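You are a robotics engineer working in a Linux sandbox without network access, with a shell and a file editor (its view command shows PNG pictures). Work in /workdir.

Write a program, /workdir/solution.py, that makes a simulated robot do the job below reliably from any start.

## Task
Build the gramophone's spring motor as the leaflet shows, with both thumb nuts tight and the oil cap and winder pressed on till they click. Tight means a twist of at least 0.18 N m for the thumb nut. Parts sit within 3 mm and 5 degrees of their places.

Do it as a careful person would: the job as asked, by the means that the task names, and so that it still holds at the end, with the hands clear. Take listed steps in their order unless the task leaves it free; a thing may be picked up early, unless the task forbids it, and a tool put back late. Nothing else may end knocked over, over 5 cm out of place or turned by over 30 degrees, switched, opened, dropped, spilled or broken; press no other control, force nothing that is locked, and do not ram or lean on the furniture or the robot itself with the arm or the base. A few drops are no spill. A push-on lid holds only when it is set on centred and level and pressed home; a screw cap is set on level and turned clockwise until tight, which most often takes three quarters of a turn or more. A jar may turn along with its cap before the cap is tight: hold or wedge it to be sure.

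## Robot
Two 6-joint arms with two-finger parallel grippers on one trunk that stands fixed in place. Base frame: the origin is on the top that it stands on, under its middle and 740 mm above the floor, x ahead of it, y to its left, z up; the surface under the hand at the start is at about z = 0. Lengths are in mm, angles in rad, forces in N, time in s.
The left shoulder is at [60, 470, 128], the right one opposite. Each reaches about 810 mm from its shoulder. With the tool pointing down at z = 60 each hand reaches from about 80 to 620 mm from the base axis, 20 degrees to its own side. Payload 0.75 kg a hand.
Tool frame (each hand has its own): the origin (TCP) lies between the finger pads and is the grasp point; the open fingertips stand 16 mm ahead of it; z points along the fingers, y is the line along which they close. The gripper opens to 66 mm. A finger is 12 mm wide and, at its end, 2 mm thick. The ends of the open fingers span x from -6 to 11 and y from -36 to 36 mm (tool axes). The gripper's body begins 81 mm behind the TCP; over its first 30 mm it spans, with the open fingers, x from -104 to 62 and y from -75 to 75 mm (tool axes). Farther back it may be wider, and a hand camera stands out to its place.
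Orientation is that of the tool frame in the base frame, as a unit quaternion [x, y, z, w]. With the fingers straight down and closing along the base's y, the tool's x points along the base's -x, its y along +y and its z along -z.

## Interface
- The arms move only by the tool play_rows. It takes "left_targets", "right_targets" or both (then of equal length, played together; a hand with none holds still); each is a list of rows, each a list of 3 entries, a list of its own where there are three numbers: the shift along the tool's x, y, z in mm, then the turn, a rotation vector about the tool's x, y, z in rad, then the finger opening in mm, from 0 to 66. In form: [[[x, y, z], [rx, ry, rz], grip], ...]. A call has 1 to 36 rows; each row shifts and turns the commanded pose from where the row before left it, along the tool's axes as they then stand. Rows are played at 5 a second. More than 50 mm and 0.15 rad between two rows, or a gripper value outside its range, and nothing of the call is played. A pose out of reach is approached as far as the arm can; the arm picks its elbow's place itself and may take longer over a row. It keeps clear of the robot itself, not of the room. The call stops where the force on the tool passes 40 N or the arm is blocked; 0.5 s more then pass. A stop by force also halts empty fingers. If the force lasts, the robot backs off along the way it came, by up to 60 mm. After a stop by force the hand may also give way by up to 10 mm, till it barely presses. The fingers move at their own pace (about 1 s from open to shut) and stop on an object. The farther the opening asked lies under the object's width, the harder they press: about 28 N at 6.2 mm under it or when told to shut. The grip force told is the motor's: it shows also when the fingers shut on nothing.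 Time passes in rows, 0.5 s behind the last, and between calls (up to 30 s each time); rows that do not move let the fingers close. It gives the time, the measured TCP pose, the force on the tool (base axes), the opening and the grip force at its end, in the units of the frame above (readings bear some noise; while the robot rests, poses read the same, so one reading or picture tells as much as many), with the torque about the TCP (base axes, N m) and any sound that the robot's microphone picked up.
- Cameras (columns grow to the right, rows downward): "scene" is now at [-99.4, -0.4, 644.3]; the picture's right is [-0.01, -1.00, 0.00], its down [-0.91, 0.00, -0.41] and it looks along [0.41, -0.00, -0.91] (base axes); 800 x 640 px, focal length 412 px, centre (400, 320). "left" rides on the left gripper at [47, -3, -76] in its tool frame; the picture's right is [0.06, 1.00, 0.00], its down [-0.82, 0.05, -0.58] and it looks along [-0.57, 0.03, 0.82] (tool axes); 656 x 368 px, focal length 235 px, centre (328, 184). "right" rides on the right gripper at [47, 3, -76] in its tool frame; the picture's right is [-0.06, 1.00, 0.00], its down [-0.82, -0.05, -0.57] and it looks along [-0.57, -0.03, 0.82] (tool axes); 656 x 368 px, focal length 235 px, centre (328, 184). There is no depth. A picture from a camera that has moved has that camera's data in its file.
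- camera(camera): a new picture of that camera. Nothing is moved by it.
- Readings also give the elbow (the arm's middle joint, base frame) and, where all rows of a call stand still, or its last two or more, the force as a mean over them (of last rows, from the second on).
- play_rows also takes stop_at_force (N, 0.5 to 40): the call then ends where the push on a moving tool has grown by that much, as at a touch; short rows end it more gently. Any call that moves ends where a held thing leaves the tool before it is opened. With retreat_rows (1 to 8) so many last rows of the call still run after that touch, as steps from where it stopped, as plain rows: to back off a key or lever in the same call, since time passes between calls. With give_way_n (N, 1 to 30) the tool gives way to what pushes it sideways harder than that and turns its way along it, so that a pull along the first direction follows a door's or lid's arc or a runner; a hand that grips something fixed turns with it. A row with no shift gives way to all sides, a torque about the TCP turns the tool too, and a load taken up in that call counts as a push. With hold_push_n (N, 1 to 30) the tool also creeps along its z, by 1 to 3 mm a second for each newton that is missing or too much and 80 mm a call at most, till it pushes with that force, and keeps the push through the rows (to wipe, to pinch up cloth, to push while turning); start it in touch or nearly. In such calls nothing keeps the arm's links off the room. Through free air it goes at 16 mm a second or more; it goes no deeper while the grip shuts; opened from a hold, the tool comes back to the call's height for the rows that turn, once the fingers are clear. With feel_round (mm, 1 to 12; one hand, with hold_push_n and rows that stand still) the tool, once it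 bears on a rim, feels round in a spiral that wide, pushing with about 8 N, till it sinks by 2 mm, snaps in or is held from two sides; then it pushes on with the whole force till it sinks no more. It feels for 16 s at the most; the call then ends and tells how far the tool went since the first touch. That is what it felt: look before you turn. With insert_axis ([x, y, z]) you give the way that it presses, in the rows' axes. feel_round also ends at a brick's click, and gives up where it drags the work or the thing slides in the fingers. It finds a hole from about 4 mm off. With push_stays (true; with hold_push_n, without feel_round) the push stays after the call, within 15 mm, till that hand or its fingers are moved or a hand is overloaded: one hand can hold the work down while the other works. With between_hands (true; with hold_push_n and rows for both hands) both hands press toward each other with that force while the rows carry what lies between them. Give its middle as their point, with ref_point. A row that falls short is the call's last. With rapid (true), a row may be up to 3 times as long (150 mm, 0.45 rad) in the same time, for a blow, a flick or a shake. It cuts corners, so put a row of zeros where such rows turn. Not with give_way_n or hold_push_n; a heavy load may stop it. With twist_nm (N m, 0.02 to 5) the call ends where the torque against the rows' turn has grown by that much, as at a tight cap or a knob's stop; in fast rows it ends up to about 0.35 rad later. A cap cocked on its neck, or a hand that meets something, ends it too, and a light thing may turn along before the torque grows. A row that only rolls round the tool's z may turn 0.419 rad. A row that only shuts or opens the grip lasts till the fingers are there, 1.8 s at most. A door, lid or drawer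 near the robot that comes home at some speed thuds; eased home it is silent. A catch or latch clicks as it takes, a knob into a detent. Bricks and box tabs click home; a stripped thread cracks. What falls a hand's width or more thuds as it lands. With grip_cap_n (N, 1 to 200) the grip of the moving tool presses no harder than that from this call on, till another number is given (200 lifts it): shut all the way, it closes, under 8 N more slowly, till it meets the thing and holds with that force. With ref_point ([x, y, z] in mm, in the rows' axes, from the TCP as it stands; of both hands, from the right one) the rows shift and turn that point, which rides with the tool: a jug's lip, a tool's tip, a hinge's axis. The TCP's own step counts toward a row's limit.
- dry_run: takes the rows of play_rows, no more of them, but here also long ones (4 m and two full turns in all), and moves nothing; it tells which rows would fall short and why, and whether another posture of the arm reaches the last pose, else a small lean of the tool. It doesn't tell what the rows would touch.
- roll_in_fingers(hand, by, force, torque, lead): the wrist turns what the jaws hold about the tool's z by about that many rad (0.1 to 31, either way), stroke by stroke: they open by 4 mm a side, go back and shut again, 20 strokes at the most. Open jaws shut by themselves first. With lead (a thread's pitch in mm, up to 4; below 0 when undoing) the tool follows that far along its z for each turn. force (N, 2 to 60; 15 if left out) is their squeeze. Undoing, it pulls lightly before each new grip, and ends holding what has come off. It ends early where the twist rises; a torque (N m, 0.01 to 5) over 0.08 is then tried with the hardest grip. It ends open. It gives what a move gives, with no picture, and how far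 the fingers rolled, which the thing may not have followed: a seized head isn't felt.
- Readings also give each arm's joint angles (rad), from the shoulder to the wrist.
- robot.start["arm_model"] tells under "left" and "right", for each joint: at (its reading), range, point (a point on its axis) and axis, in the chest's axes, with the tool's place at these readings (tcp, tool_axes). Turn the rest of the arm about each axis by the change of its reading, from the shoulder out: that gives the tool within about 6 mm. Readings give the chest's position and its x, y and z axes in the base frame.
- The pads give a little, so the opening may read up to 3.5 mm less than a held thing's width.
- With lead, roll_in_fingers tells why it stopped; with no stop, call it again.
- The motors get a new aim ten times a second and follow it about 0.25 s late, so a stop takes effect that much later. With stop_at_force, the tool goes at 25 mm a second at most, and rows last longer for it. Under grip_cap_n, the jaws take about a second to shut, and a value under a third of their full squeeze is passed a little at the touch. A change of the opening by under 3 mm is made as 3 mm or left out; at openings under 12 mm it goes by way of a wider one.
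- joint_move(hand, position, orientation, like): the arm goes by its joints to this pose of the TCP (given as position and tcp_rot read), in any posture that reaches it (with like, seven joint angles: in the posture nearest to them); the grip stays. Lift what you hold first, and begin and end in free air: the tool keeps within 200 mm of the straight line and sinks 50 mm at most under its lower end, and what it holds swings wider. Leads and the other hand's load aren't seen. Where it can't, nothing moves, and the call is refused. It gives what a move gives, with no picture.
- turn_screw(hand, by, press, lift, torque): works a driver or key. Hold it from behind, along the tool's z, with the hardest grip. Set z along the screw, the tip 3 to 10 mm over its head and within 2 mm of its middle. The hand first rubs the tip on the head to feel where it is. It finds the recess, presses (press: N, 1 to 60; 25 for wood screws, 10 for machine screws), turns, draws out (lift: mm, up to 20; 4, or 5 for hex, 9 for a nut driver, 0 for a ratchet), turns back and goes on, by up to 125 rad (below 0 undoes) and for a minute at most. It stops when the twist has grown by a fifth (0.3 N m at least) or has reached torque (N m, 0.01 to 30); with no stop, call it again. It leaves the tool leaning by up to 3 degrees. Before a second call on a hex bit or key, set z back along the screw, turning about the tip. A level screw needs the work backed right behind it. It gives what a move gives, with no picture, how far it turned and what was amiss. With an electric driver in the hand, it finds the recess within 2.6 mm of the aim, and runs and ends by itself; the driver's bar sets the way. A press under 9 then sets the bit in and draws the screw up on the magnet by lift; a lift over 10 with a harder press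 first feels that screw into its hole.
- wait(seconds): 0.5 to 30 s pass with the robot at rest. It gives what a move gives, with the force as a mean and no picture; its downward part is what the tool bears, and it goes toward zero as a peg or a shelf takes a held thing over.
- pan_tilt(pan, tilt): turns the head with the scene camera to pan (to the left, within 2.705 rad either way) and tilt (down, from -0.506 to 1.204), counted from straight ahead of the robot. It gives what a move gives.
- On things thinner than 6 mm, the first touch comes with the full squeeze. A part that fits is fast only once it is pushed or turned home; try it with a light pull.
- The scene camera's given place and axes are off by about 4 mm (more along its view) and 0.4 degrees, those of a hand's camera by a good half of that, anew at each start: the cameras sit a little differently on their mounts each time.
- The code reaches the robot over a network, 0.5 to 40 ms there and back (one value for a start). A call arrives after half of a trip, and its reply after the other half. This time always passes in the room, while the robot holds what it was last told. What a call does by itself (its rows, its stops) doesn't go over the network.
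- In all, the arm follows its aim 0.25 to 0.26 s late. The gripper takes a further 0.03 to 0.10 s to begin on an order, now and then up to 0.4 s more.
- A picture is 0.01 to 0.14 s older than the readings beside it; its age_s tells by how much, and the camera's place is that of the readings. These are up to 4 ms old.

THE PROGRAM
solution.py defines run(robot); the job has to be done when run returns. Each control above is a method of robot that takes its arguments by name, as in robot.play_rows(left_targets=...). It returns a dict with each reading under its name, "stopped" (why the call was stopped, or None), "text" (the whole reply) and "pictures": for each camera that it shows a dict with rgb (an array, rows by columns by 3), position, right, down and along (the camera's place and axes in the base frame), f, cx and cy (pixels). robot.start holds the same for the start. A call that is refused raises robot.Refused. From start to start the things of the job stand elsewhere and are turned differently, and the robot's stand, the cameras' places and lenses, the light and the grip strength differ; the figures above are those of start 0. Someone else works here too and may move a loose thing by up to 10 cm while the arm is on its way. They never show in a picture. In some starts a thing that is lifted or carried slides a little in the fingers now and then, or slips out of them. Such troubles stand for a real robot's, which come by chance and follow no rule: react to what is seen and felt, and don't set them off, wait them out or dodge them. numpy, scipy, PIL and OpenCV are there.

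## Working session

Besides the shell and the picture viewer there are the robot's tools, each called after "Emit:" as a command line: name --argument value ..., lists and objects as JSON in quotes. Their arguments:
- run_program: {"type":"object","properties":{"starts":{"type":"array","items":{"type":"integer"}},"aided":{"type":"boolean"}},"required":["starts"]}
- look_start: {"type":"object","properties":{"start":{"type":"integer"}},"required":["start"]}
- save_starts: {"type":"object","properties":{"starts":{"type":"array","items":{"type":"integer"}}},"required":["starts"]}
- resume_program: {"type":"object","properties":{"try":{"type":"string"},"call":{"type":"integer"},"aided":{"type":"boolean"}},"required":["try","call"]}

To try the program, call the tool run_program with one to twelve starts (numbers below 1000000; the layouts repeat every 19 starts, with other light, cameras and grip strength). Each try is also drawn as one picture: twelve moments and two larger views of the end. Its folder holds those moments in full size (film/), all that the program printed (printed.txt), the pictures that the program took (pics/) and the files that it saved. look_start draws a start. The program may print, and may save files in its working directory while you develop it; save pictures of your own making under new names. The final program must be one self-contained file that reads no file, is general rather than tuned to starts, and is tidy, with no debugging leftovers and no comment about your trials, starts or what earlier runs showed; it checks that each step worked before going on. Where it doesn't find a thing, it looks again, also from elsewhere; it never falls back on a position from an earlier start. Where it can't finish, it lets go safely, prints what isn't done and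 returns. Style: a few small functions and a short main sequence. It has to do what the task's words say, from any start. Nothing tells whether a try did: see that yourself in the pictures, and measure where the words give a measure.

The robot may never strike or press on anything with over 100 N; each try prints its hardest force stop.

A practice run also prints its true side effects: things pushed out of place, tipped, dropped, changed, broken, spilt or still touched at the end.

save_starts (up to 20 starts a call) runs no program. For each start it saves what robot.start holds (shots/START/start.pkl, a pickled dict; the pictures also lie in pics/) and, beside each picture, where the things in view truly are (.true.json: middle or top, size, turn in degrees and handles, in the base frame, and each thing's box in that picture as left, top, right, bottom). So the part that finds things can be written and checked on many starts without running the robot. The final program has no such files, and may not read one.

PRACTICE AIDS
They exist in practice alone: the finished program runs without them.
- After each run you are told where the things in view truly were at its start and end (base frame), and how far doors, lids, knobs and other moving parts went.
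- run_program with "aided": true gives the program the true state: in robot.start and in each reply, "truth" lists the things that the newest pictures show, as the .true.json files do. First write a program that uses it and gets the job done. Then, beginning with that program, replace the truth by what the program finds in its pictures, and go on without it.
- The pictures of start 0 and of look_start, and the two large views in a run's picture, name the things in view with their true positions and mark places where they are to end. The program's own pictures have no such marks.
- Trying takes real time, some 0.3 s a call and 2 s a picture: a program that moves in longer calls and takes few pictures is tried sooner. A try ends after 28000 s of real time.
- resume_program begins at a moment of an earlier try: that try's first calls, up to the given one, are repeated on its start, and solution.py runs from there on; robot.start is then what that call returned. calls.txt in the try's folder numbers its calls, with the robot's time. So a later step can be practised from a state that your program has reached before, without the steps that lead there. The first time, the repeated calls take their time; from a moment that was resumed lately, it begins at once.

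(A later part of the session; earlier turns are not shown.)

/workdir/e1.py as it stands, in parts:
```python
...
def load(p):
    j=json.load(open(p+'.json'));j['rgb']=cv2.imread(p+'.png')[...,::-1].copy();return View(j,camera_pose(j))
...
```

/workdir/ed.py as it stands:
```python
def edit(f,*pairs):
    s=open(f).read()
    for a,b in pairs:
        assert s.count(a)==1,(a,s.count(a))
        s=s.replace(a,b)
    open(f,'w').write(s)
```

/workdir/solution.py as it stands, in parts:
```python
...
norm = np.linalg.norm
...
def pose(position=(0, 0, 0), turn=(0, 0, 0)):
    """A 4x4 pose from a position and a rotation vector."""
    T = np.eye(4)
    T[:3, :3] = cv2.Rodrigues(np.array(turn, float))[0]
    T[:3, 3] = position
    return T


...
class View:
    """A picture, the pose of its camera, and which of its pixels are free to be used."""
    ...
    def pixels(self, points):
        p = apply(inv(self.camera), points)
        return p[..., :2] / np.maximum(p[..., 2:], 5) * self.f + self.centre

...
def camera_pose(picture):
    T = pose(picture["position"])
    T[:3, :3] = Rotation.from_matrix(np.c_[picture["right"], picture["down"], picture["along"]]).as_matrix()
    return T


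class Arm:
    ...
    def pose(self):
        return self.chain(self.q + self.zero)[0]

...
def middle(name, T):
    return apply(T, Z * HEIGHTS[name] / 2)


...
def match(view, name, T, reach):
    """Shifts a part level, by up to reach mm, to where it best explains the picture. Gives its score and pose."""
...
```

Emit:
run_program --starts '[200,201,202,203,204,205,206,207,208,209,210,211]' --aided false

```text
start 200: the program ran to its end; ended at 1072 s after 851 calls; force stops 0; side effects: none; picture: runs/065_start200/film.png
truly, at the start (base frame, mm): fibre wheel middle [182.0, 199.0, 19.0], turned 37.0 degrees; spring barrel middle [373.0, 362.0, 13.0], turned -1.0 degrees; brass wheel middle [330.0, 127.0, 20.0], turned -19.0 degrees; ratchet middle [111.0, -78.0, 8.0], turned -34.0 degrees; governor middle [206.0, 268.0, 20.0], turned -176.0 degrees; motor bridge middle [256.0, -269.0, 27.0], turned -94.0 degrees; pillar middle [373.0, -18.0, 21.0], turned -102.0 degrees; rubber cushion middle [324.0, -224.0, 5.0], turned 152.0 degrees; pillar middle [117.0, -274.0, 21.0], turned -149.0 degrees; rubber cushion middle [287.0, -14.0, 5.0], turned 38.0 degrees; turntable hub middle [63.0, 203.0, 9.0], turned -42.0 degrees; thumb nut middle [92.0, -331.0, 7.0], turned 70.0 degrees; thumb nut middle [332.0, 60.0, 7.0], turned 31.0 degrees; oil cap middle [176.0, 357.0, 9.0], turned -87.0 degrees; winder middle [368.0, -94.0, 9.0], turned 80.0 degrees; leaflet middle [519.0, -52.0, 133.0], turned -85.0 degrees
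truly, at the end (base frame, mm): fibre wheel middle [200.0, -23.0, 37.0], turned 8.0 degrees; spring barrel middle [200.0, 45.0, 31.0], turned -76.0 degrees; brass wheel middle [200.0, 9.0, 38.0], turned -64.0 degrees; governor middle [198.0, -55.0, 38.0], turned 141.0 degrees; motor bridge middle [199.0, 0.0, 64.0], turned -90.0 degrees; pillar middle [200.0, 90.0, 39.0], turned -170.0 degrees; rubber cushion middle [200.0, -90.0, 73.0], turned -114.0 degrees; pillar middle [200.0, -90.0, 39.0], turned -134.0 degrees; turntable hub middle [200.0, -23.0, 77.0], turned -46.0 degrees; thumb nut middle [200.0, -90.0, 84.0], turned 6.0 degrees; thumb nut middle [200.0, 90.0, 84.0], turned -23.0 degrees; oil cap middle [200.0, -53.0, 78.0], turned -133.0 degrees; winder middle [200.0, 45.0, 89.0], turned 90.0 degrees; bridge rest middle [256.0, -270.0, 11.0], turned -94.0 degrees; wheel board middle [280.0, 245.0, 13.0], turned -90.0 degrees; mug middle [570.0, -530.0, 48.0], turned -78.0 degrees
The spring motor is built.

start 201: the program ran to its end; ended at 1232 s after 908 calls; force stops 0; side effects: none; picture: runs/065_start201/film.png
truly, at the start (base frame, mm): fibre wheel middle [40.0, 166.0, 19.0], turned 3.0 degrees; spring barrel middle [119.0, 320.0, 13.0], turned 143.0 degrees; brass wheel middle [225.0, 283.0, 20.0], turned 123.0 degrees; ratchet middle [176.0, 173.0, 8.0], turned -135.0 degrees; governor middle [342.0, 298.0, 20.0], turned -20.0 degrees; motor bridge middle [278.0, -251.0, 27.0], turned -70.0 degrees; pillar middle [414.0, -314.0, 21.0], turned 15.0 degrees; rubber cushion middle [290.0, -56.0, 5.0], turned 52.0 degrees; pillar middle [78.0, -209.0, 21.0], turned 6.0 degrees; rubber cushion middle [78.0, -346.0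, 5.0], turned 73.0 degrees; turntable hub middle [110.0, 184.0, 9.0], turned -144.0 degrees; thumb nut middle [174.0, -281.0, 7.0], turned 110.0 degrees; thumb nut middle [-5.0, -167.0, 7.0], turned -175.0 degrees; oil cap middle [105.0, 74.0, 9.0], turned 159.0 degrees; winder middle [170.0, -377.0, 9.0], turned 125.0 degrees; bridge rest middle [278.0, -251.0, 11.0], turned -70.0 degrees
truly, at the end (base frame, mm): fibre wheel middle [200.0, -24.0, 37.0], turned 3.0 degrees; spring barrel middle [200.0, 45.0, 31.0], turned 128.0 degrees; brass wheel middle [200.0, 8.0, 38.0], turned 75.0 degrees; governor middle [202.0, -53.0, 38.0], turned -84.0 degrees; motor bridge middle [200.0, 0.0, 64.0], turned -90.0 degrees; pillar middle [199.0, -91.0, 39.0], turned 67.0 degrees; pillar middle [200.0, 90.0, 39.0], turned -53.0 degrees; rubber cushion middle [200.0, -91.0, 73.0], turned -11.0 degrees; turntable hub middle [200.0, -24.0, 77.0], turned -163.0 degrees; thumb nut middle [200.0, -91.0, 84.0], turned 115.0 degrees; thumb nut middle [200.0, 89.0, 84.0], turned 85.0 degrees; oil cap middle [200.0, -54.0, 78.0], turned 159.0 degrees; winder middle [200.0, 44.0, 89.0], turned 90.0 degrees; wheel board middle [280.0, 245.0, 13.0], turned -90.0 degrees; bridge rest middle [278.0, -251.0, 11.0], turned -70.0 degrees; mug middle [570.0, -530.0, 48.0], turned -78.0 degrees
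The spring motor is built.

start 202: the program ran to its end; ended at 1103 s after 892 calls; force stops 0; side effects: none; picture: runs/065_start202/film.png
truly, at the start (base frame, mm): fibre wheel middle [484.0, 301.0, 19.0], turned 157.0 degrees; spring barrel middle [93.0, 254.0, 13.0], turned -56.0 degrees; brass wheel middle [9.0, 250.0, 20.0], turned -20.0 degrees; ratchet middle [155.0, 329.0, 8.0], turned -138.0 degrees; governor middle [198.0, 428.0, 20.0], turned 38.0 degrees; motor bridge middle [287.0, -232.0, 27.0], turned -92.0 degrees; pillar middle [153.0, -301.0, 21.0], turned 100.0 degrees; rubber cushion middle [422.0, -291.0, 5.0], turned 156.0 degrees; pillar middle [81.0, -5.0, 21.0], turned -23.0 degrees; rubber cushion middle [390.0, 48.0, 5.0], turned 51.0 degrees; turntable hub middle [127.0, -161.0, 9.0], turned -4.0 degrees; thumb nut middle [313.0, 155.0, 7.0], turned 7.0 degrees; thumb nut middle [296.0, -63.0, 7.0], turned 76.0 degrees; oil cap middle [182.0, -140.0, 9.0], turned -54.0 degrees; winder middle [54.0, -247.0, 9.0], turned 123.0 degrees; wheel board middle [280.0, 295.0, 13.0], turned -90.0 degrees
truly, at the end (base frame, mm): fibre wheel middle [200.0, 27.0, 37.0], turned 126.0 degrees; spring barrel middle [200.0, 95.0, 31.0], turned -72.0 degrees; brass wheel middle [200.0, 59.0, 38.0], turned -6.0 degrees; governor middle [201.0, -1.0, 38.0], turned -20.0 degrees; motor bridge middle [200.0, 51.0, 64.0], turned -90.0 degrees; pillar middle [200.0, -40.0, 39.0], turned 130.0 degrees; rubber cushion middle [200.0, -40.0, 73.0], turned -22.0 degrees; pillar middle [200.0, 140.0, 39.0], turned 57.0 degrees; turntable hub middle [200.0, 27.0, 77.0], turned 12.0 degrees; thumb nut middle [200.0, 140.0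, 84.0], turned -60.0 degrees; thumb nut middle [200.0, -40.0, 84.0], turned 115.0 degrees; oil cap middle [200.0, -3.0, 78.0], turned -37.0 degrees; winder middle [200.0, 95.0, 89.0], turned 90.0 degrees; wheel board middle [280.0, 295.0, 13.0], turned -90.0 degrees; bridge rest middle [287.0, -232.0, 11.0], turned -92.0 degrees; mug middle [570.0, -480.0, 48.0], turned -78.0 degrees
Setback with the fibre wheel: the fibre wheel isn't where it was seen
Setback with the fibre wheel: the fibre wheel isn't where it was seen
The spring motor is built.

start 203: the program ran to its end; ended at 1354 s after 1025 calls; force stops 0; side effects: none; picture: runs/065_start203/film.png
truly, at the start (base frame, mm): fibre wheel middle [200.0, 299.0, 19.0], turned 86.0 degrees; spring barrel middle [321.0, -26.0, 13.0], turned -143.0 degrees; brass wheel middle [290.0, -170.0, 15.0], turned -134.0 degrees; ratchet middle [66.0, 65.0, 8.0], turned -62.0 degrees; governor middle [200.0, 155.0, 32.0], turned 12.0 degrees; motor bridge middle [281.0, -365.0, 27.0], turned -79.0 degrees; pillar middle [42.0, -221.0, 21.0], turned 98.0 degrees; rubber cushion middle [301.0, -97.0, 5.0], turned -108.0 degrees; pillar middle [376.0, -286.0, 21.0], turned 108.0 degrees; rubber cushion middle [84.0, -284.0, 5.0], turned 42.0 degrees; turntable hub middle [111.0, -205.0, 9.0], turned -77.0 degrees; thumb nut middle [177.0, -252.0, 7.0], turned -41.0 degrees; thumb nut middle [323.0, -179.0, 7.0], turned -177.0 degrees; oil cap middle [96.0, -41.0, 9.0], turned 175.0 degrees; winder middle [44.0, -86.0, 9.0], turned 96.0 degrees; motor bed middle [200.0, -100.0, 48.0], turned -90.0 degrees
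truly, at the end (base frame, mm): fibre wheel middle [200.0, -123.0, 37.0], turned 121.0 degrees; spring barrel middle [200.0, -55.0, 31.0], turned -172.0 degrees; brass wheel middle [200.0, -91.0, 38.0], turned 148.0 degrees; governor middle [198.0, -151.0, 38.0], turned 43.0 degrees; motor bridge middle [200.0, -100.0, 64.0], turned -90.0 degrees; pillar middle [200.0, -10.0, 39.0], turned 99.0 degrees; pillar middle [200.0, -190.0, 39.0], turned 138.0 degrees; rubber cushion middle [200.0, -190.0, 73.0], turned 40.0 degrees; turntable hub middle [200.0, -122.0, 77.0], turned -1.0 degrees; thumb nut middle [200.0, -190.0, 84.0], turned -31.0 degrees; thumb nut middle [200.0, -10.0, 84.0], turned -155.0 degrees; oil cap middle [200.0, -153.0, 78.0], turned -97.0 degrees; winder middle [200.0, -55.0, 89.0], turned 90.0 degrees; bridge rest middle [281.0, -365.0, 11.0], turned -79.0 degrees; mug middle [570.0, -630.0, 48.0], turned -78.0 degrees; wheel board middle [199.0, 109.0, 13.0], turned -96.0 degrees
Setback with the spring barrel: the spring barrel isn't where it was seen
The spring motor is built.

start 204: the program ran to its end; ended at 1260 s after 982 calls; force stops 0; side effects: none; picture: runs/065_start204/film.png
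truly, at the start (base frame, mm): fibre wheel middle [9.0, 198.0, 19.0], turned -161.0 degrees; spring barrel middle [61.0, 276.0, 13.0], turned -99.0 degrees; brass wheel middle [115.0, 198.0, 20.0], turned -53.0 degrees; ratchet middle [75.0, 130.0, 8.0], turned -21.0 degrees; governor middle [334.0, 335.0, 20.0], turned 83.0 degrees; motor bridge middle [325.0, -280.0, 27.0], turned -93.0 degrees; pillar middle [245.0, -310.0, 21.0], turned 168.0 degrees; rubber cushion middle [362.0, 12.0, 5.0], turned 89.0 degrees; pillar middle [130.0, -334.0, 21.0], turned 19.0 degrees; rubber cushion middle [64.0, -161.0, 5.0], turned 112.0 degrees; turntable hub middle [142.0, -287.0, 9.0], turned 118.0 degrees; thumb nut middle [196.0, -397.0, 7.0], turned 21.0 degrees; thumb nut middle [245.0, -152.0, 7.0], turned -61.0 degrees; oil cap middle [125.0, -192.0, 9.0], turned -135.0 degrees; winder middle [334.0, -51.0, 9.0], turned -48.0 degrees; motor bed middle [200.0, 0.0, 48.0], turned -90.0 degrees
truly, at the end (base frame, mm): fibre wheel middle [200.0, -23.0, 37.0], turned -144.0 degrees; spring barrel middle [200.0, 45.0, 31.0], turned -103.0 degrees; brass wheel middle [199.0, 10.0, 38.0], turned -68.0 degrees; governor middle [199.0, -50.0, 38.0], turned 23.0 degrees; motor bridge middle [200.0, 1.0, 64.0], turned -90.0 degrees; pillar middle [200.0, 90.0, 39.0], turned -125.0 degrees; pillar middle [200.0, -89.0, 39.0], turned 54.0 degrees; rubber cushion middle [200.0, -89.0, 73.0], turned 113.0 degrees; turntable hub middle [200.0, -23.0, 77.0], turned 149.0 degrees; thumb nut middle [200.0, -89.0, 84.0], turned 54.0 degrees; thumb nut middle [200.0, 91.0, 84.0], turned -140.0 degrees; oil cap middle [200.0, -52.0, 78.0], turned -119.0 degrees; winder middle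 [200.0, 46.0, 89.0], turned 90.0 degrees; bridge rest middle [325.0, -280.0, 11.0], turned -93.0 degrees; wheel board middle [280.0, 245.0, 13.0], turned -90.0 degrees; mug middle [570.0, -530.0, 48.0], turned -78.0 degrees
Setback with the ratchet: stopped in row 1 (left hand): the held thing left the tool; the commanded pose is now the measured one
Setback with the ratchet: the ratchet isn't where it was seen
Setback with the ratchet: the ratchet isn't where it was seen
Setback with the pillar: stopped in row 3 (right hand): the held thing left the tool; the commanded pose is now the measured one
The spring motor is built.

start 205: the program ran to its end; ended at 1173 s after 908 calls; force stops 0; side effects: none; picture: runs/065_start205/film.png
truly, at the start (base frame, mm): fibre wheel middle [82.0, 141.0, 19.0], turned -162.0 degrees; spring barrel middle [193.0, 183.0, 13.0], turned -133.0 degrees; brass wheel middle [304.0, 328.0, 32.0], turned -154.0 degrees; ratchet middle [288.0, 152.0, 8.0], turned -124.0 degrees; governor middle [66.0, 277.0, 20.0], turned 55.0 degrees; motor bridge middle [295.0, -276.0, 27.0], turned -90.0 degrees; pillar middle [108.0, -343.0, 21.0], turned 92.0 degrees; rubber cushion middle [360.0, -245.0, 5.0], turned 114.0 degrees; pillar middle [20.0, -102.0, 21.0], turned -94.0 degrees; rubber cushion middle [284.0, -127.0, 5.0], turned -23.0 degrees; turntable hub middle [373.0, -46.0, 9.0], turned -51.0 degrees; thumb nut middle [102.0, -97.0, 7.0], turned -60.0 degrees; thumb nut middle [325.0, 12.0, 7.0], turned 76.0 degrees; oil cap middle [19.0, -198.0, 9.0], turned -49.0 degrees; winder middle [326.0, 80.0, 9.0], turned 161.0 degrees; leaflet middle [513.0, 43.0, 133.0], turned -90.0 degrees
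truly, at the end (base frame, mm): fibre wheel middle [200.0, -23.0, 37.0], turned -162.0 degrees; spring barrel middle [200.0, 45.0, 31.0], turned -164.0 degrees; brass wheel middle [200.0, 9.0, 38.0], turned 146.0 degrees; governor middle [197.0, -52.0, 38.0], turned 66.0 degrees; motor bridge middle [200.0, 0.0, 64.0], turned -90.0 degrees; pillar middle [200.0, -90.0, 39.0], turned 112.0 degrees; pillar middle [200.0, 90.0, 39.0], turned -113.0 degrees; turntable hub middle [200.0, -23.0, 77.0], turned -111.0 degrees; thumb nut middle [200.0, -90.0, 84.0], turned -25.0 degrees; thumb nut middle [200.0, 90.0, 84.0], turned 22.0 degrees; oil cap middle [200.0, -53.0, 78.0], turned -65.0 degrees; winder middle [200.0, 45.0, 89.0], turned 90.0 degrees; bridge rest middle [295.0, -276.0, 11.0], turned -90.0 degrees; wheel board middle [322.0, 264.0, 13.0], turned -88.0 degrees; mug middle [570.0, -530.0, 48.0], turned -78.0 degrees
The spring motor is built.

start 206: the program ran to its end; ended at 1270 s after 980 calls; force stops 0; side effects: none; picture: runs/065_start206/film.png
truly, at the start (base frame, mm): fibre wheel middle [135.0, 237.0, 19.0], turned -161.0 degrees; spring barrel middle [182.0, 360.0, 13.0], turned -177.0 degrees; brass wheel middle [91.0, 133.0, 20.0], turned -153.0 degrees; ratchet middle [197.0, 186.0, 8.0], turned 119.0 degrees; governor middle [9.0, 205.0, 20.0], turned -172.0 degrees; motor bridge middle [254.0, -301.0, 27.0], turned -98.0 degrees; pillar middle [88.0, -275.0, 21.0], turned 33.0 degrees; rubber cushion middle [336.0, -47.0, 5.0], turned 87.0 degrees; pillar middle [2.0, -106.0, 21.0], turned 1.0 degrees; rubber cushion middle [337.0, -6.0, 5.0], turned -92.0 degrees; turntable hub middle [121.0, -199.0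, 9.0], turned -85.0 degrees; thumb nut middle [156.0, -321.0, 7.0], turned 19.0 degrees; thumb nut middle [43.0, -195.0, 7.0], turned -83.0 degrees; oil cap middle [319.0, 72.0, 9.0], turned 82.0 degrees; winder middle [354.0, -267.0, 9.0], turned 74.0 degrees; leaflet middle [494.0, 49.0, 133.0], turned -93.0 degrees
truly, at the end (base frame, mm): fibre wheel middle [200.0, -23.0, 37.0], turned -175.0 degrees; spring barrel middle [200.0, 45.0, 31.0], turned 137.0 degrees; brass wheel middle [200.0, 9.0, 38.0], turned -152.0 degrees; governor middle [201.0, -55.0, 38.0], turned -161.0 degrees; motor bridge middle [199.0, 0.0, 64.0], turned -90.0 degrees; pillar middle [200.0, -89.0, 39.0], turned 49.0 degrees; rubber cushion middle [200.0, -90.0, 73.0], turned 68.0 degrees; pillar middle [200.0, 90.0, 39.0], turned 21.0 degrees; turntable hub middle [200.0, -23.0, 77.0], turned -71.0 degrees; thumb nut middle [200.0, -90.0, 84.0], turned 28.0 degrees; thumb nut middle [200.0, 90.0, 84.0], turned 142.0 degrees; oil cap middle [200.0, -53.0, 78.0], turned 54.0 degrees; winder middle [200.0, 45.0, 89.0], turned 90.0 degrees; bridge rest middle [254.0, -301.0, 11.0], turned -98.0 degrees; wheel board middle [280.0, 245.0, 13.0], turned -90.0 degrees; mug middle [570.0, -530.0, 48.0], turned -78.0 degrees
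Setback with the rubber cushion: the rubber cushion was pushed aside by its post
Setback with the rubber cushion: it isn't on its post
The spring motor is built.

start 207: the program ran to its end; ended at 1238 s after 989 calls; force stops 0; side effects: none; picture: runs/065_start207/film.png
truly, at the start (base frame, mm): fibre wheel middle [111.0, 309.0, 19.0], turned -115.0 degrees; spring barrel middle [33.0, 219.0, 13.0], turned -122.0 degrees; brass wheel middle [314.0, 298.0, 20.0], turned 116.0 degrees; ratchet middle [93.0, 112.0, 8.0], turned 127.0 degrees; governor middle [364.0, 141.0, 20.0], turned -172.0 degrees; motor bridge middle [285.0, -265.0, 27.0], turned -90.0 degrees; pillar middle [53.0, -110.0, 21.0], turned 36.0 degrees; rubber cushion middle [148.0, -254.0, 5.0], turned -90.0 degrees; pillar middle [112.0, -206.0, 21.0], turned -12.0 degrees; rubber cushion middle [88.0, -248.0, 5.0], turned 59.0 degrees; turntable hub middle [291.0, 95.0, 9.0], turned -112.0 degrees; thumb nut middle [358.0, -42.0, 7.0], turned -8.0 degrees; thumb nut middle [9.0, -237.0, 7.0], turned 131.0 degrees; oil cap middle [308.0, 47.0, 9.0], turned 49.0 degrees; winder middle [95.0, -2.0, 9.0], turned -11.0 degrees; leaflet middle [507.0, -17.0, 133.0], turned -89.0 degrees
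truly, at the end (base frame, mm): fibre wheel middle [200.0, -23.0, 37.0], turned -131.0 degrees; spring barrel middle [200.0, 45.0, 31.0], turned -122.0 degrees; brass wheel middle [200.0, 9.0, 38.0], turned 56.0 degrees; governor middle [200.0, -56.0, 38.0], turned 171.0 degrees; motor bridge middle [200.0, 1.0, 64.0], turned -90.0 degrees; pillar middle [200.0, 90.0, 39.0], turned -23.0 degrees; rubber cushion middle [200.0, -90.0, 73.0], turned -68.0 degrees; pillar middle [200.0, -90.0, 39.0], turned 5.0 degrees; turntable hub middle [200.0, -22.0, 77.0], turned -171.0 degrees; thumb nut middle [200.0, 90.0, 84.0], turned -93.0 degrees; thumb nut middle [200.0, -90.0, 84.0], turned 95.0 degrees; oil cap middle [200.0, -53.0, 78.0], turned 19.0 degrees; winder middle [200.0, 45.0, 89.0], turned 89.0 degrees; bridge rest middle [285.0, -265.0, 11.0], turned -90.0 degrees; wheel board middle [219.0, 239.0, 13.0], turned -115.0 degrees; mug middle [570.0, -530.0, 48.0], turned -78.0 degrees
Setback with the winder: the hands can't meet
The spring motor is built.

start 208: the program ran to its end; ended at 1255 s after 938 calls; force stops 0; side effects: none; picture: runs/065_start208/film.png
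truly, at the start (base frame, mm): fibre wheel middle [260.0, 400.0, 19.0], turned 73.0 degrees; spring barrel middle [164.0, 238.0, 13.0], turned -33.0 degrees; brass wheel middle [352.0, 100.0, 20.0], turned -40.0 degrees; ratchet middle [101.0, 167.0, 8.0], turned 103.0 degrees; governor middle [304.0, 268.0, 32.0], turned -148.0 degrees; motor bridge middle [305.0, -275.0, 27.0], turned -85.0 degrees; pillar middle [378.0, 6.0, 21.0], turned 81.0 degrees; rubber cushion middle [313.0, 34.0, 5.0], turned -32.0 degrees; pillar middle [318.0, -67.0, 21.0], turned -55.0 degrees; rubber cushion middle [175.0, -250.0, 5.0], turned 49.0 degrees; turntable hub middle [25.0, -122.0, 9.0], turned -45.0 degrees; thumb nut middle [76.0, -303.0, 7.0], turned 180.0 degrees; thumb nut middle [55.0, -255.0, 7.0], turned -165.0 degrees; oil cap middle [128.0, -298.0, 9.0], turned -170.0 degrees; winder middle [169.0, -176.0, 9.0], turned -32.0 degrees; leaflet middle [514.0, -70.0, 133.0], turned -88.0 degrees
truly, at the end (base frame, mm): fibre wheel middle [200.0, -23.0, 37.0], turned -2.0 degrees; spring barrel middle [200.0, 45.0, 31.0], turned -63.0 degrees; brass wheel middle [200.0, 10.0, 38.0], turned -85.0 degrees; governor middle [199.0, -56.0, 38.0], turned 158.0 degrees; motor bridge middle [199.0, 0.0, 64.0], turned -90.0 degrees; pillar middle [200.0, -90.0, 39.0], turned 113.0 degrees; pillar middle [200.0, 91.0, 39.0], turned -1.0 degrees; rubber cushion middle [200.0, -89.0, 73.0], turned 69.0 degrees; turntable hub middle [200.0, -23.0, 77.0], turned 75.0 degrees; thumb nut middle [200.0, -90.0, 84.0], turned -175.0 degrees; thumb nut middle [200.0, 90.0, 84.0], turned 158.0 degrees; oil cap middle [200.0, -53.0, 78.0], turned -155.0 degrees; winder middle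 [200.0, 45.0, 89.0], turned 90.0 degrees; bridge rest middle [305.0, -275.0, 11.0], turned -85.0 degrees; wheel board middle [274.0, 229.0, 13.0], turned -85.0 degrees; mug middle [570.0, -530.0, 48.0], turned -78.0 degrees
Setback with the thumb nut: the thumb nut isn't where it was seen
The spring motor is built.

start 209: the program ran to its end; ended at 1260 s after 982 calls; force stops 0; side effects: none; picture: runs/065_start209/film.png
truly, at the start (base frame, mm): fibre wheel middle [18.0, 273.0, 19.0], turned 120.0 degrees; spring barrel middle [96.0, 95.0, 13.0], turned -15.0 degrees; brass wheel middle [282.0, 345.0, 20.0], turned -173.0 degrees; ratchet middle [161.0, 238.0, 8.0], turned -18.0 degrees; governor middle [363.0, 176.0, 20.0], turned 136.0 degrees; motor bridge middle [266.0, -258.0, 27.0], turned -87.0 degrees; pillar middle [89.0, -235.0, 21.0], turned -4.0 degrees; rubber cushion middle [197.0, -339.0, 5.0], turned -19.0 degrees; pillar middle [131.0, -220.0, 21.0], turned -170.0 degrees; rubber cushion middle [387.0, -223.0, 5.0], turned -20.0 degrees; turntable hub middle [312.0, 86.0, 9.0], turned -33.0 degrees; thumb nut middle [136.0, -349.0, 7.0], turned -10.0 degrees; thumb nut middle [391.0, -22.0, 7.0], turned 88.0 degrees; oil cap middle [131.0, -309.0, 9.0], turned -166.0 degrees; winder middle [138.0, -161.0, 9.0], turned -103.0 degrees; wheel board middle [280.0, 245.0, 13.0], turned -90.0 degrees
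truly, at the end (base frame, mm): fibre wheel middle [200.0, -23.0, 37.0], turned 134.0 degrees; spring barrel middle [200.0, 45.0, 31.0], turned -45.0 degrees; brass wheel middle [200.0, 9.0, 38.0], turned 128.0 degrees; governor middle [203.0, -52.0, 38.0], turned -67.0 degrees; motor bridge middle [200.0, 0.0, 64.0], turned -90.0 degrees; pillar middle [200.0, -89.0, 39.0], turned -4.0 degrees; rubber cushion middle [200.0, -90.0, 73.0], turned 66.0 degrees; pillar middle [200.0, 90.0, 39.0], turned 176.0 degrees; turntable hub middle [200.0, -22.0, 77.0], turned -63.0 degrees; thumb nut middle [200.0, -90.0, 84.0], turned -3.0 degrees; thumb nut middle [200.0, 90.0, 84.0], turned -15.0 degrees; oil cap middle [200.0, -53.0, 78.0], turned -136.0 degrees; winder middle [200.0, 45.0, 89.0], turned 92.0 degrees; bridge rest middle [266.0, -258.0, 11.0], turned -87.0 degrees; wheel board middle [280.0, 245.0, 13.0], turned -90.0 degrees; mug middle [570.0, -530.0, 48.0], turned -78.0 degrees
Setback with the governor: the governor isn't where it was seen
The spring motor is built.

start 210: the program ran to its end; ended at 1589 s after 1096 calls; force stops 0; side effects: none; picture: runs/065_start210/film.png
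truly, at the start (base frame, mm): fibre wheel middle [207.0, 266.0, 19.0], turned 59.0 degrees; spring barrel middle [100.0, 314.0, 13.0], turned -39.0 degrees; brass wheel middle [39.0, 133.0, 20.0], turned -128.0 degrees; ratchet middle [109.0, 132.0, 8.0], turned -93.0 degrees; governor middle [291.0, 275.0, 20.0], turned -69.0 degrees; motor bridge middle [286.0, -266.0, 27.0], turned -90.0 degrees; pillar middle [126.0, -191.0, 21.0], turned -102.0 degrees; rubber cushion middle [187.0, -285.0, 5.0], turned 7.0 degrees; pillar middle [111.0, 43.0, 21.0], turned -89.0 degrees; rubber cushion middle [349.0, -171.0, 5.0], turned 4.0 degrees; turntable hub middle [204.0, 147.0, 9.0], turned 96.0 degrees; thumb nut middle [130.0, -279.0, 7.0], turned -105.0 degrees; thumb nut middle [305.0, -114.0, 7.0], turned -9.0 degrees; oil cap middle [74.0, -272.0, 9.0], turned -8.0 degrees; winder middle [213.0, -183.0, 9.0], turned 73.0 degrees; leaflet middle [498.0, -88.0, 133.0], turned -92.0 degrees
truly, at the end (base frame, mm): fibre wheel middle [200.0, -23.0, 37.0], turned 30.0 degrees; spring barrel middle [200.0, 46.0, 31.0], turned -52.0 degrees; brass wheel middle [200.0, 9.0, 38.0], turned -128.0 degrees; ratchet middle [200.0, 46.0, 51.0], turned -135.0 degrees; governor middle [203.0, -54.0, 38.0], turned -120.0 degrees; motor bridge middle [200.0, 0.0, 64.0], turned -90.0 degrees; pillar middle [200.0, -89.0, 39.0], turned -86.0 degrees; pillar middle [199.0, 91.0, 39.0], turned -88.0 degrees; rubber cushion middle [199.0, 91.0, 73.0], turned -113.0 degrees; turntable hub middle [200.0, -22.0, 77.0], turned 137.0 degrees; thumb nut middle [200.0, -89.0, 84.0], turned -79.0 degrees; thumb nut middle [199.0, 91.0, 84.0], turned -66.0 degrees; oil cap middle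 [200.0, -52.0, 78.0], turned -8.0 degrees; winder middle [200.0, 46.0, 89.0], turned 90.0 degrees; bridge rest middle [286.0, -266.0, 11.0], turned -90.0 degrees; wheel board middle [334.0, 243.0, 13.0], turned -89.0 degrees
Setback with the ratchet: stopped in row 3 (left hand): the held thing left the tool; the commanded pose is now the measured one
Setback with the rubber cushion: it has shifted in the fingers
Setback with the rubber cushion: it isn't on its post
Setback with the rubber cushion: the rubber cushion slid off its post
Setback with the rubber cushion: it isn't on its post
The spring motor is built.

start 211: the program ran to its end; ended at 1228 s after 1006 calls; force stops 0; side effects: none; picture: runs/065_start211/film.png
truly, at the start (base frame, mm): fibre wheel middle [84.0, 312.0, 19.0], turned 46.0 degrees; spring barrel middle [197.0, 275.0, 13.0], turned -99.0 degrees; brass wheel middle [277.0, 318.0, 32.0], turned -138.0 degrees; ratchet middle [455.0, 390.0, 8.0], turned 3.0 degrees; governor middle [354.0, 220.0, 20.0], turned -93.0 degrees; motor bridge middle [298.0, -146.0, 27.0], turned -89.0 degrees; pillar middle [-4.0, -249.0, 21.0], turned 155.0 degrees; rubber cushion middle [176.0, -301.0, 5.0], turned -150.0 degrees; pillar middle [109.0, -151.0, 21.0], turned -140.0 degrees; rubber cushion middle [380.0, -154.0, 5.0], turned 127.0 degrees; turntable hub middle [326.0, 86.0, 9.0], turned 43.0 degrees; thumb nut middle [68.0, -196.0, 7.0], turned -67.0 degrees; thumb nut middle [131.0, -237.0, 7.0], turned -16.0 degrees; oil cap middle [108.0, 100.0, 9.0], turned 64.0 degrees; winder middle [36.0, 159.0, 9.0], turned -53.0 degrees; bridge rest middle [298.0, -146.0, 11.0], turned -89.0 degrees
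truly, at the end (base frame, mm): fibre wheel middle [199.0, 77.0, 37.0], turned 30.0 degrees; spring barrel middle [200.0, 144.0, 31.0], turned -144.0 degrees; brass wheel middle [200.0, 108.0, 38.0], turned 162.0 degrees; governor middle [201.0, 45.0, 38.0], turned -140.0 degrees; motor bridge middle [199.0, 99.0, 64.0], turned -90.0 degrees; pillar middle [200.0, 9.0, 39.0], turned 171.0 degrees; rubber cushion middle [200.0, 10.0, 73.0], turned 103.0 degrees; pillar middle [200.0, 189.0, 39.0], turned 178.0 degrees; turntable hub middle [199.0, 77.0, 77.0], turned 12.0 degrees; thumb nut middle [200.0, 190.0, 84.0], turned -147.0 degrees; thumb nut middle [200.0, 10.0, 84.0], turned -22.0 degrees; oil cap middle [200.0, 47.0, 78.0], turned 154.0 degrees; winder middle [200.0, 145.0, 89.0], turned 90.0 degrees; wheel board middle [280.0, 345.0, 13.0], turned -90.0 degrees; mug middle [570.0, -430.0, 48.0], turned -78.0 degrees; bridge rest middle [298.0, -146.0, 11.0], turned -89.0 degrees
The spring motor is built.
```

```bash
cd /workdir; ls runs/065_start204 runs/065_start204/film | head -40; head -c 1500 runs/065_start204/calls.txt; echo; cat g4.py; cat p2c.py
```

```text
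runs/065_start204:
calls.txt
film
film.png
pics
printed.txt
solution.py

runs/065_start204/film:
00_0s.png
01_43s.png
02_125s.png
03_195s.png
04_296s.png
05_497s.png
06_584s.png
07_716s.png
08_803s.png
09_940s.png
10_1202s.png
11_1260s.png
1 0.8 s joint_move
2 0.8 s dry_run
3 4.7 s play_rows
4 5.4 s joint_move
5 6.1 s play_rows
6 6.2 s camera
7 6.9 s joint_move
8 7.0 s dry_run
9 8.8 s play_rows
10 9.5 s joint_move
11 10.3 s play_rows
12 10.3 s camera
13 10.3 s camera
14 11.2 s dry_run
15 14.6 s play_rows
16 15.3 s joint_move
17 16.0 s play_rows
18 16.1 s camera
19 17.2 s play_rows
20 17.9 s play_rows
21 18.0 s dry_run
22 20.1 s play_rows
23 20.9 s joint_move
24 21.6 s play_rows
25 21.6 s camera
26 22.7 s play_rows
27 23.5 s play_rows
28 23.5 s dry_run
29 26.0 s play_rows
30 26.8 s joint_move
31 27.5 s play_rows
32 27.5 s camera
33 28.3 s play_rows
34 29.1 s play_rows
35 29.1 s dry_run
36 31.6 s play_rows
37 32.3 s joint_move
38 33.1 s play_rows
39 33.1 s camera
40 34.0 s play_rows
41 34.7 s play_rows
42 34.8 s dry_run
43 37.3 s play_rows
44 38.0 s joint_move
45 38.7 s play_rows
46 38.8 s camera
47 39.7 s play_rows
48 40.4 s play_rows
49 40.4 s dry_run
50 42.6 s play_rows
51 43.3 s joint_move
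52 44.4 s play_rows
53 44.5 s camera
54 45.4 s play_rows
55 46.3 s play_rows
56 46.3 s dry_run
57 48.2 s play_rows
58 48.9 s joint_move
59 49.8 s play_rows
60 49.8 s camera
61 50.7 s play_rows
62 51.6 s play_rows
63 51.7 s dry_run
64 55.8 s play_rows
65 56.6 s joint_move
66 57.3 s play_rows
67 57.3 s dry_run
68 60.7 s play_rows
69 61.4 s joint_move
70 62.1 s play_rows
71 62.2 s camera
72 63.4 s play_rows
73 64.1 s play_rows
74 64.2 s dry_run
75 66.3 s play_rows
76 67.0 s joint_move
77 67.8 s play_rows
78 67.8 s camera
79 69
import sys,glob,cv2,numpy as np
run=sys.argv[1];cols=int(sys.argv[2]);out=[]
for i in sys.argv[3:]:
    f=glob.glob(f'runs/{run}/pics/{int(i):03d}_*.png')[0]
    t=cv2.resize(cv2.imread(f)[40:230,228:428],None,fx=1.5,fy=1.5,interpolation=cv2.INTER_CUBIC);t=np.uint8(255*(t/255.)**0.65)
    cv2.putText(t,i,(4,16),0,.6,(0,255,255),2);out.append(t)
while len(out)%cols: out.append(out[0]*0)
cv2.imwrite('w/m.png',np.vstack([np.hstack(out[i:i+cols]) for i in range(0,len(out),cols)]))
import sys,glob
run=sys.argv[1]
P=sorted({int(f.split('/')[-1].split('_')[0]) for f in glob.glob(f'runs/{run}/pics/*.png')}-{0})
C=[l.split()[0] for l in open(f'runs/{run}/calls.txt') if l.split()[-1]=='camera']
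print({p:int(C[P.index(int(p))])-1 for p in sys.argv[2:]},len(P),len(C))
```

View /workdir/runs/065_start204/film.png

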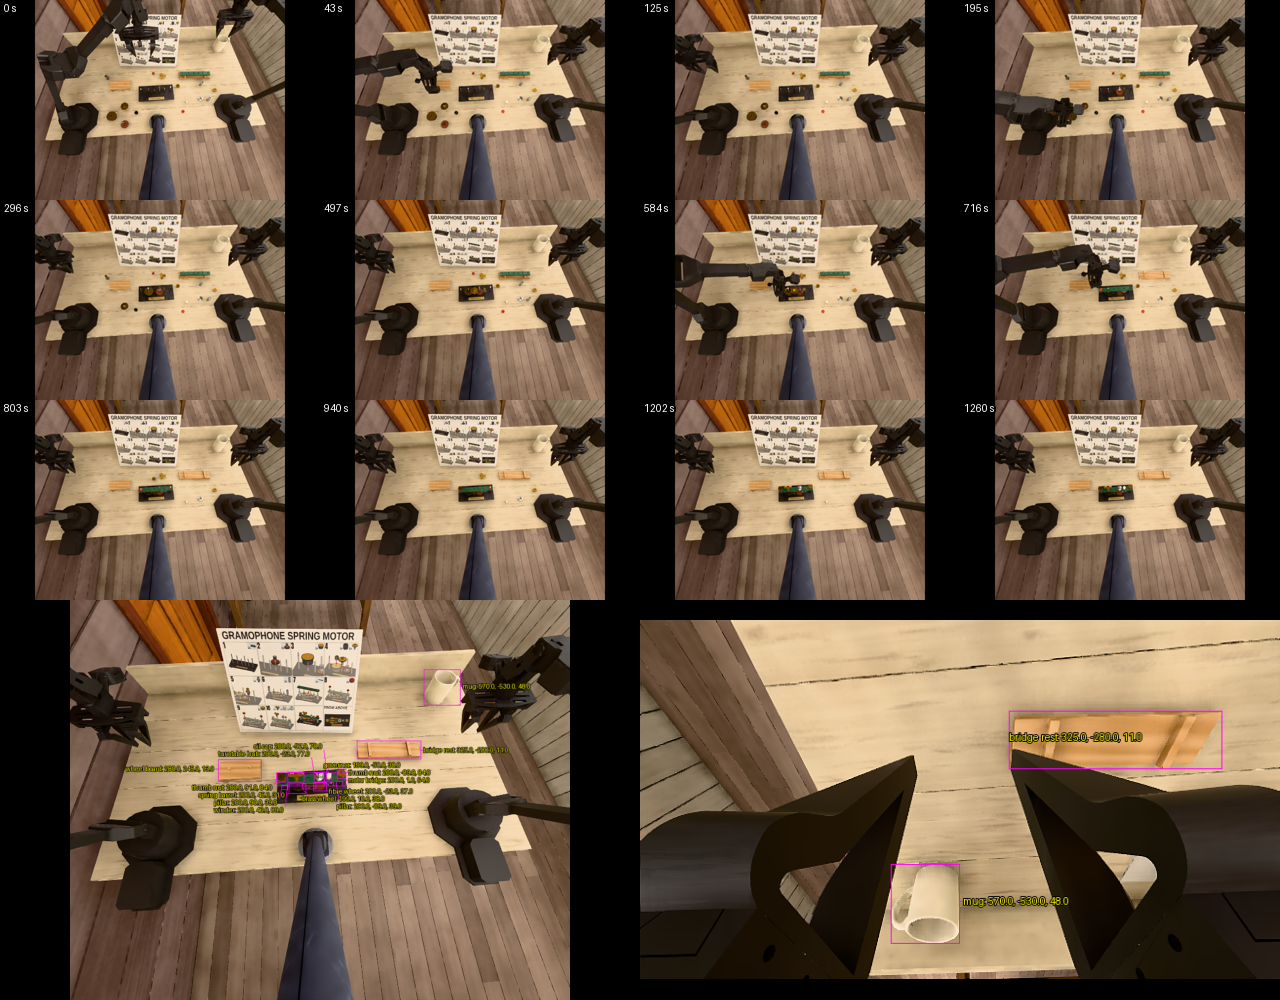

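```bash
cd /workdir && cat > k1.py <<'EOF'
import glob,json,sys,cv2,numpy as np
from solution import *
cv2.setNumThreads(1)
run=sys.argv[1];rows=[]
def one(s):
    by={2:100,6:50,12:50,13:-100}.get(s%19,0);V=[]
    for f in sorted(glob.glob(f'runs/{run}_start{s}/pics/*.png')):
        if 'scene' in f: continue
        j=json.load(open(f[:-4]+'.json'));c=camera_pose(j);V.append((f,j,c))
    def pick(name,seat):
        out=[]
        for f,j,c in V:
            if norm(c[:3,3]-seat)>210: continue
            j=dict(j,rgb=cv2.imread(f)[...,::-1].copy());v=View(j,c);p=v.pixels(seat+Z*5)
            if not(60<p[0]<600 and 50<p[1]<310): continue
            sc,T=match(v,name,pose(seat),14);out.append((sc,f,v.pixels(middle(name,T)),j['rgb']))
        return out
    def tile(o,tag):
        x,y=np.int32(o[2]);im=cv2.getRectSubPix(o[3],(110,110),(float(x),float(y)));im=np.uint8(255*(cv2.resize(im,(220,220),interpolation=cv2.INTER_CUBIC)/255.)**.6)
        cv2.putText(im,f'{s} {tag} {o[1].split("/")[-1][:3]}',(2,14),0,.45,(255,255,0),1);return im
    r=[o for o in pick('ratchet',np.array([200,by+45.3,43])) if o[0]>0.3]
    n=len(V);r=[o for o in r if 0.25*n<[v[0] for v in V].index(o[1])<0.6*n]
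    t=[tile(max(r,key=lambda o:o[0]),'ratchet')]
    for y in (90.5,-90.5):
        r=pick('rubber cushion',np.array([200,by+y,69]));r=[o for o in r if o[0]>0.55];t.append(tile(r[-1],'cushion'))
    return np.hstack(t)
from multiprocessing import Pool
R=Pool(2).map(one,[int(a) for a in sys.argv[2:]])
cv2.imwrite('w/m.png',np.vstack([np.hstack(R[i:i+2]) for i in range(0,len(R),2)])[...,::-1])
EOF
time python3 k1.py 065 200 201 202 203 204 205 206 207 208 209 210 211
```

```text
multiprocessing.pool.RemoteTraceback: 
"""
Traceback (most recent call last):
  File "/workdir/k1.py", line 25, in one
    r=pick('rubber cushion',np.array([200,by+y,69]));r=[o for o in r if o[0]>0.55];t.append(tile(r[-1],'cushion'))
                                                                                                 ~^^^^
IndexError: list index out of range
"""

The above exception was the direct cause of the following exception:

Traceback (most recent call last):
  File "/workdir/k1.py", line 28, in <module>
    R=Pool(2).map(one,[int(a) for a in sys.argv[2:]])
IndexError: list index out of range

real	1m58.328s
user	3m36.082s
sys	0m5.033s
```

View /workdir/w/m.png

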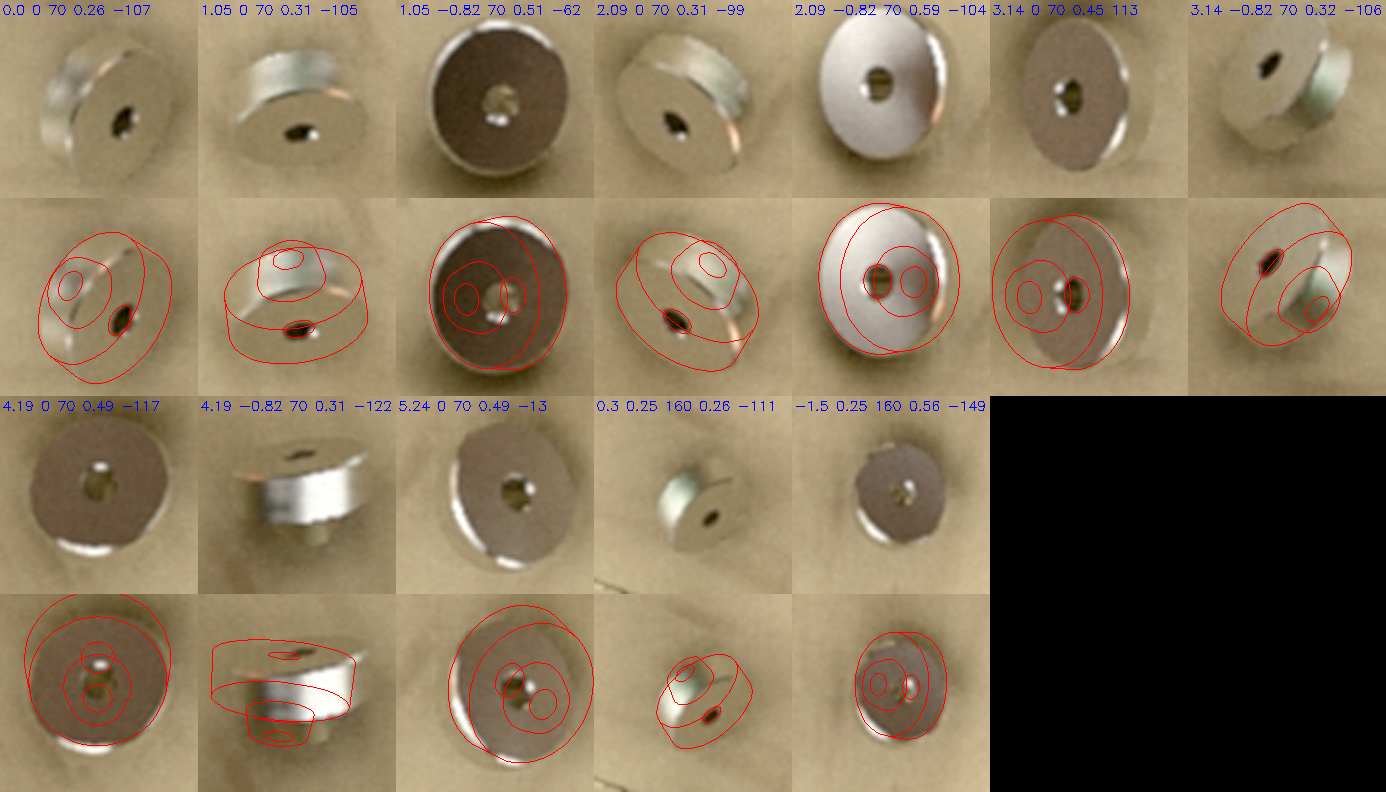

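```bash
cd /workdir && python3 - <<'EOF'
from ed import edit
edit('k1.py',
("def pick(name,seat):","def pick(name,seat,lo,hi):"),
("for f,j,c in V:\n            if norm","for f,j,c in V[int(lo*len(V)):int(hi*len(V))]:\n            if norm"),
("pose(seat),14)","pose(seat),24)"),
("""    r=[o for o in pick('ratchet',np.array([200,by+45.3,43])) if o[0]>0.3]
    n=len(V);r=[o for o in r if 0.25*n<[v[0] for v in V].index(o[1])<0.6*n]
""","""    r=pick('ratchet',np.array([200,by+45.3,43]),.3,.58)
"""),
("r=pick('rubber cushion',np.array([200,by+y,69]));r=[o for o in r if o[0]>0.55];t.append(tile(r[-1],'cushion'))","r=pick('rubber cushion',np.array([200,by+y,69]),.5,.85);top=max(o[0] for o in r);r=[o for o in r if o[0]>0.85*top];t.append(tile(r[-1],'cushion'))"),
("""[:3]}',(2,14)""","""[:3]} {o[0]:.2f}',(2,14)"""))
EOF
time python3 k1.py 065 200 201 202 203 204 205 206 207 208 209 210 211 && echo ok
```

```text
ok
real	0m43.943s
user	1m16.598s
sys	0m1.688s
```

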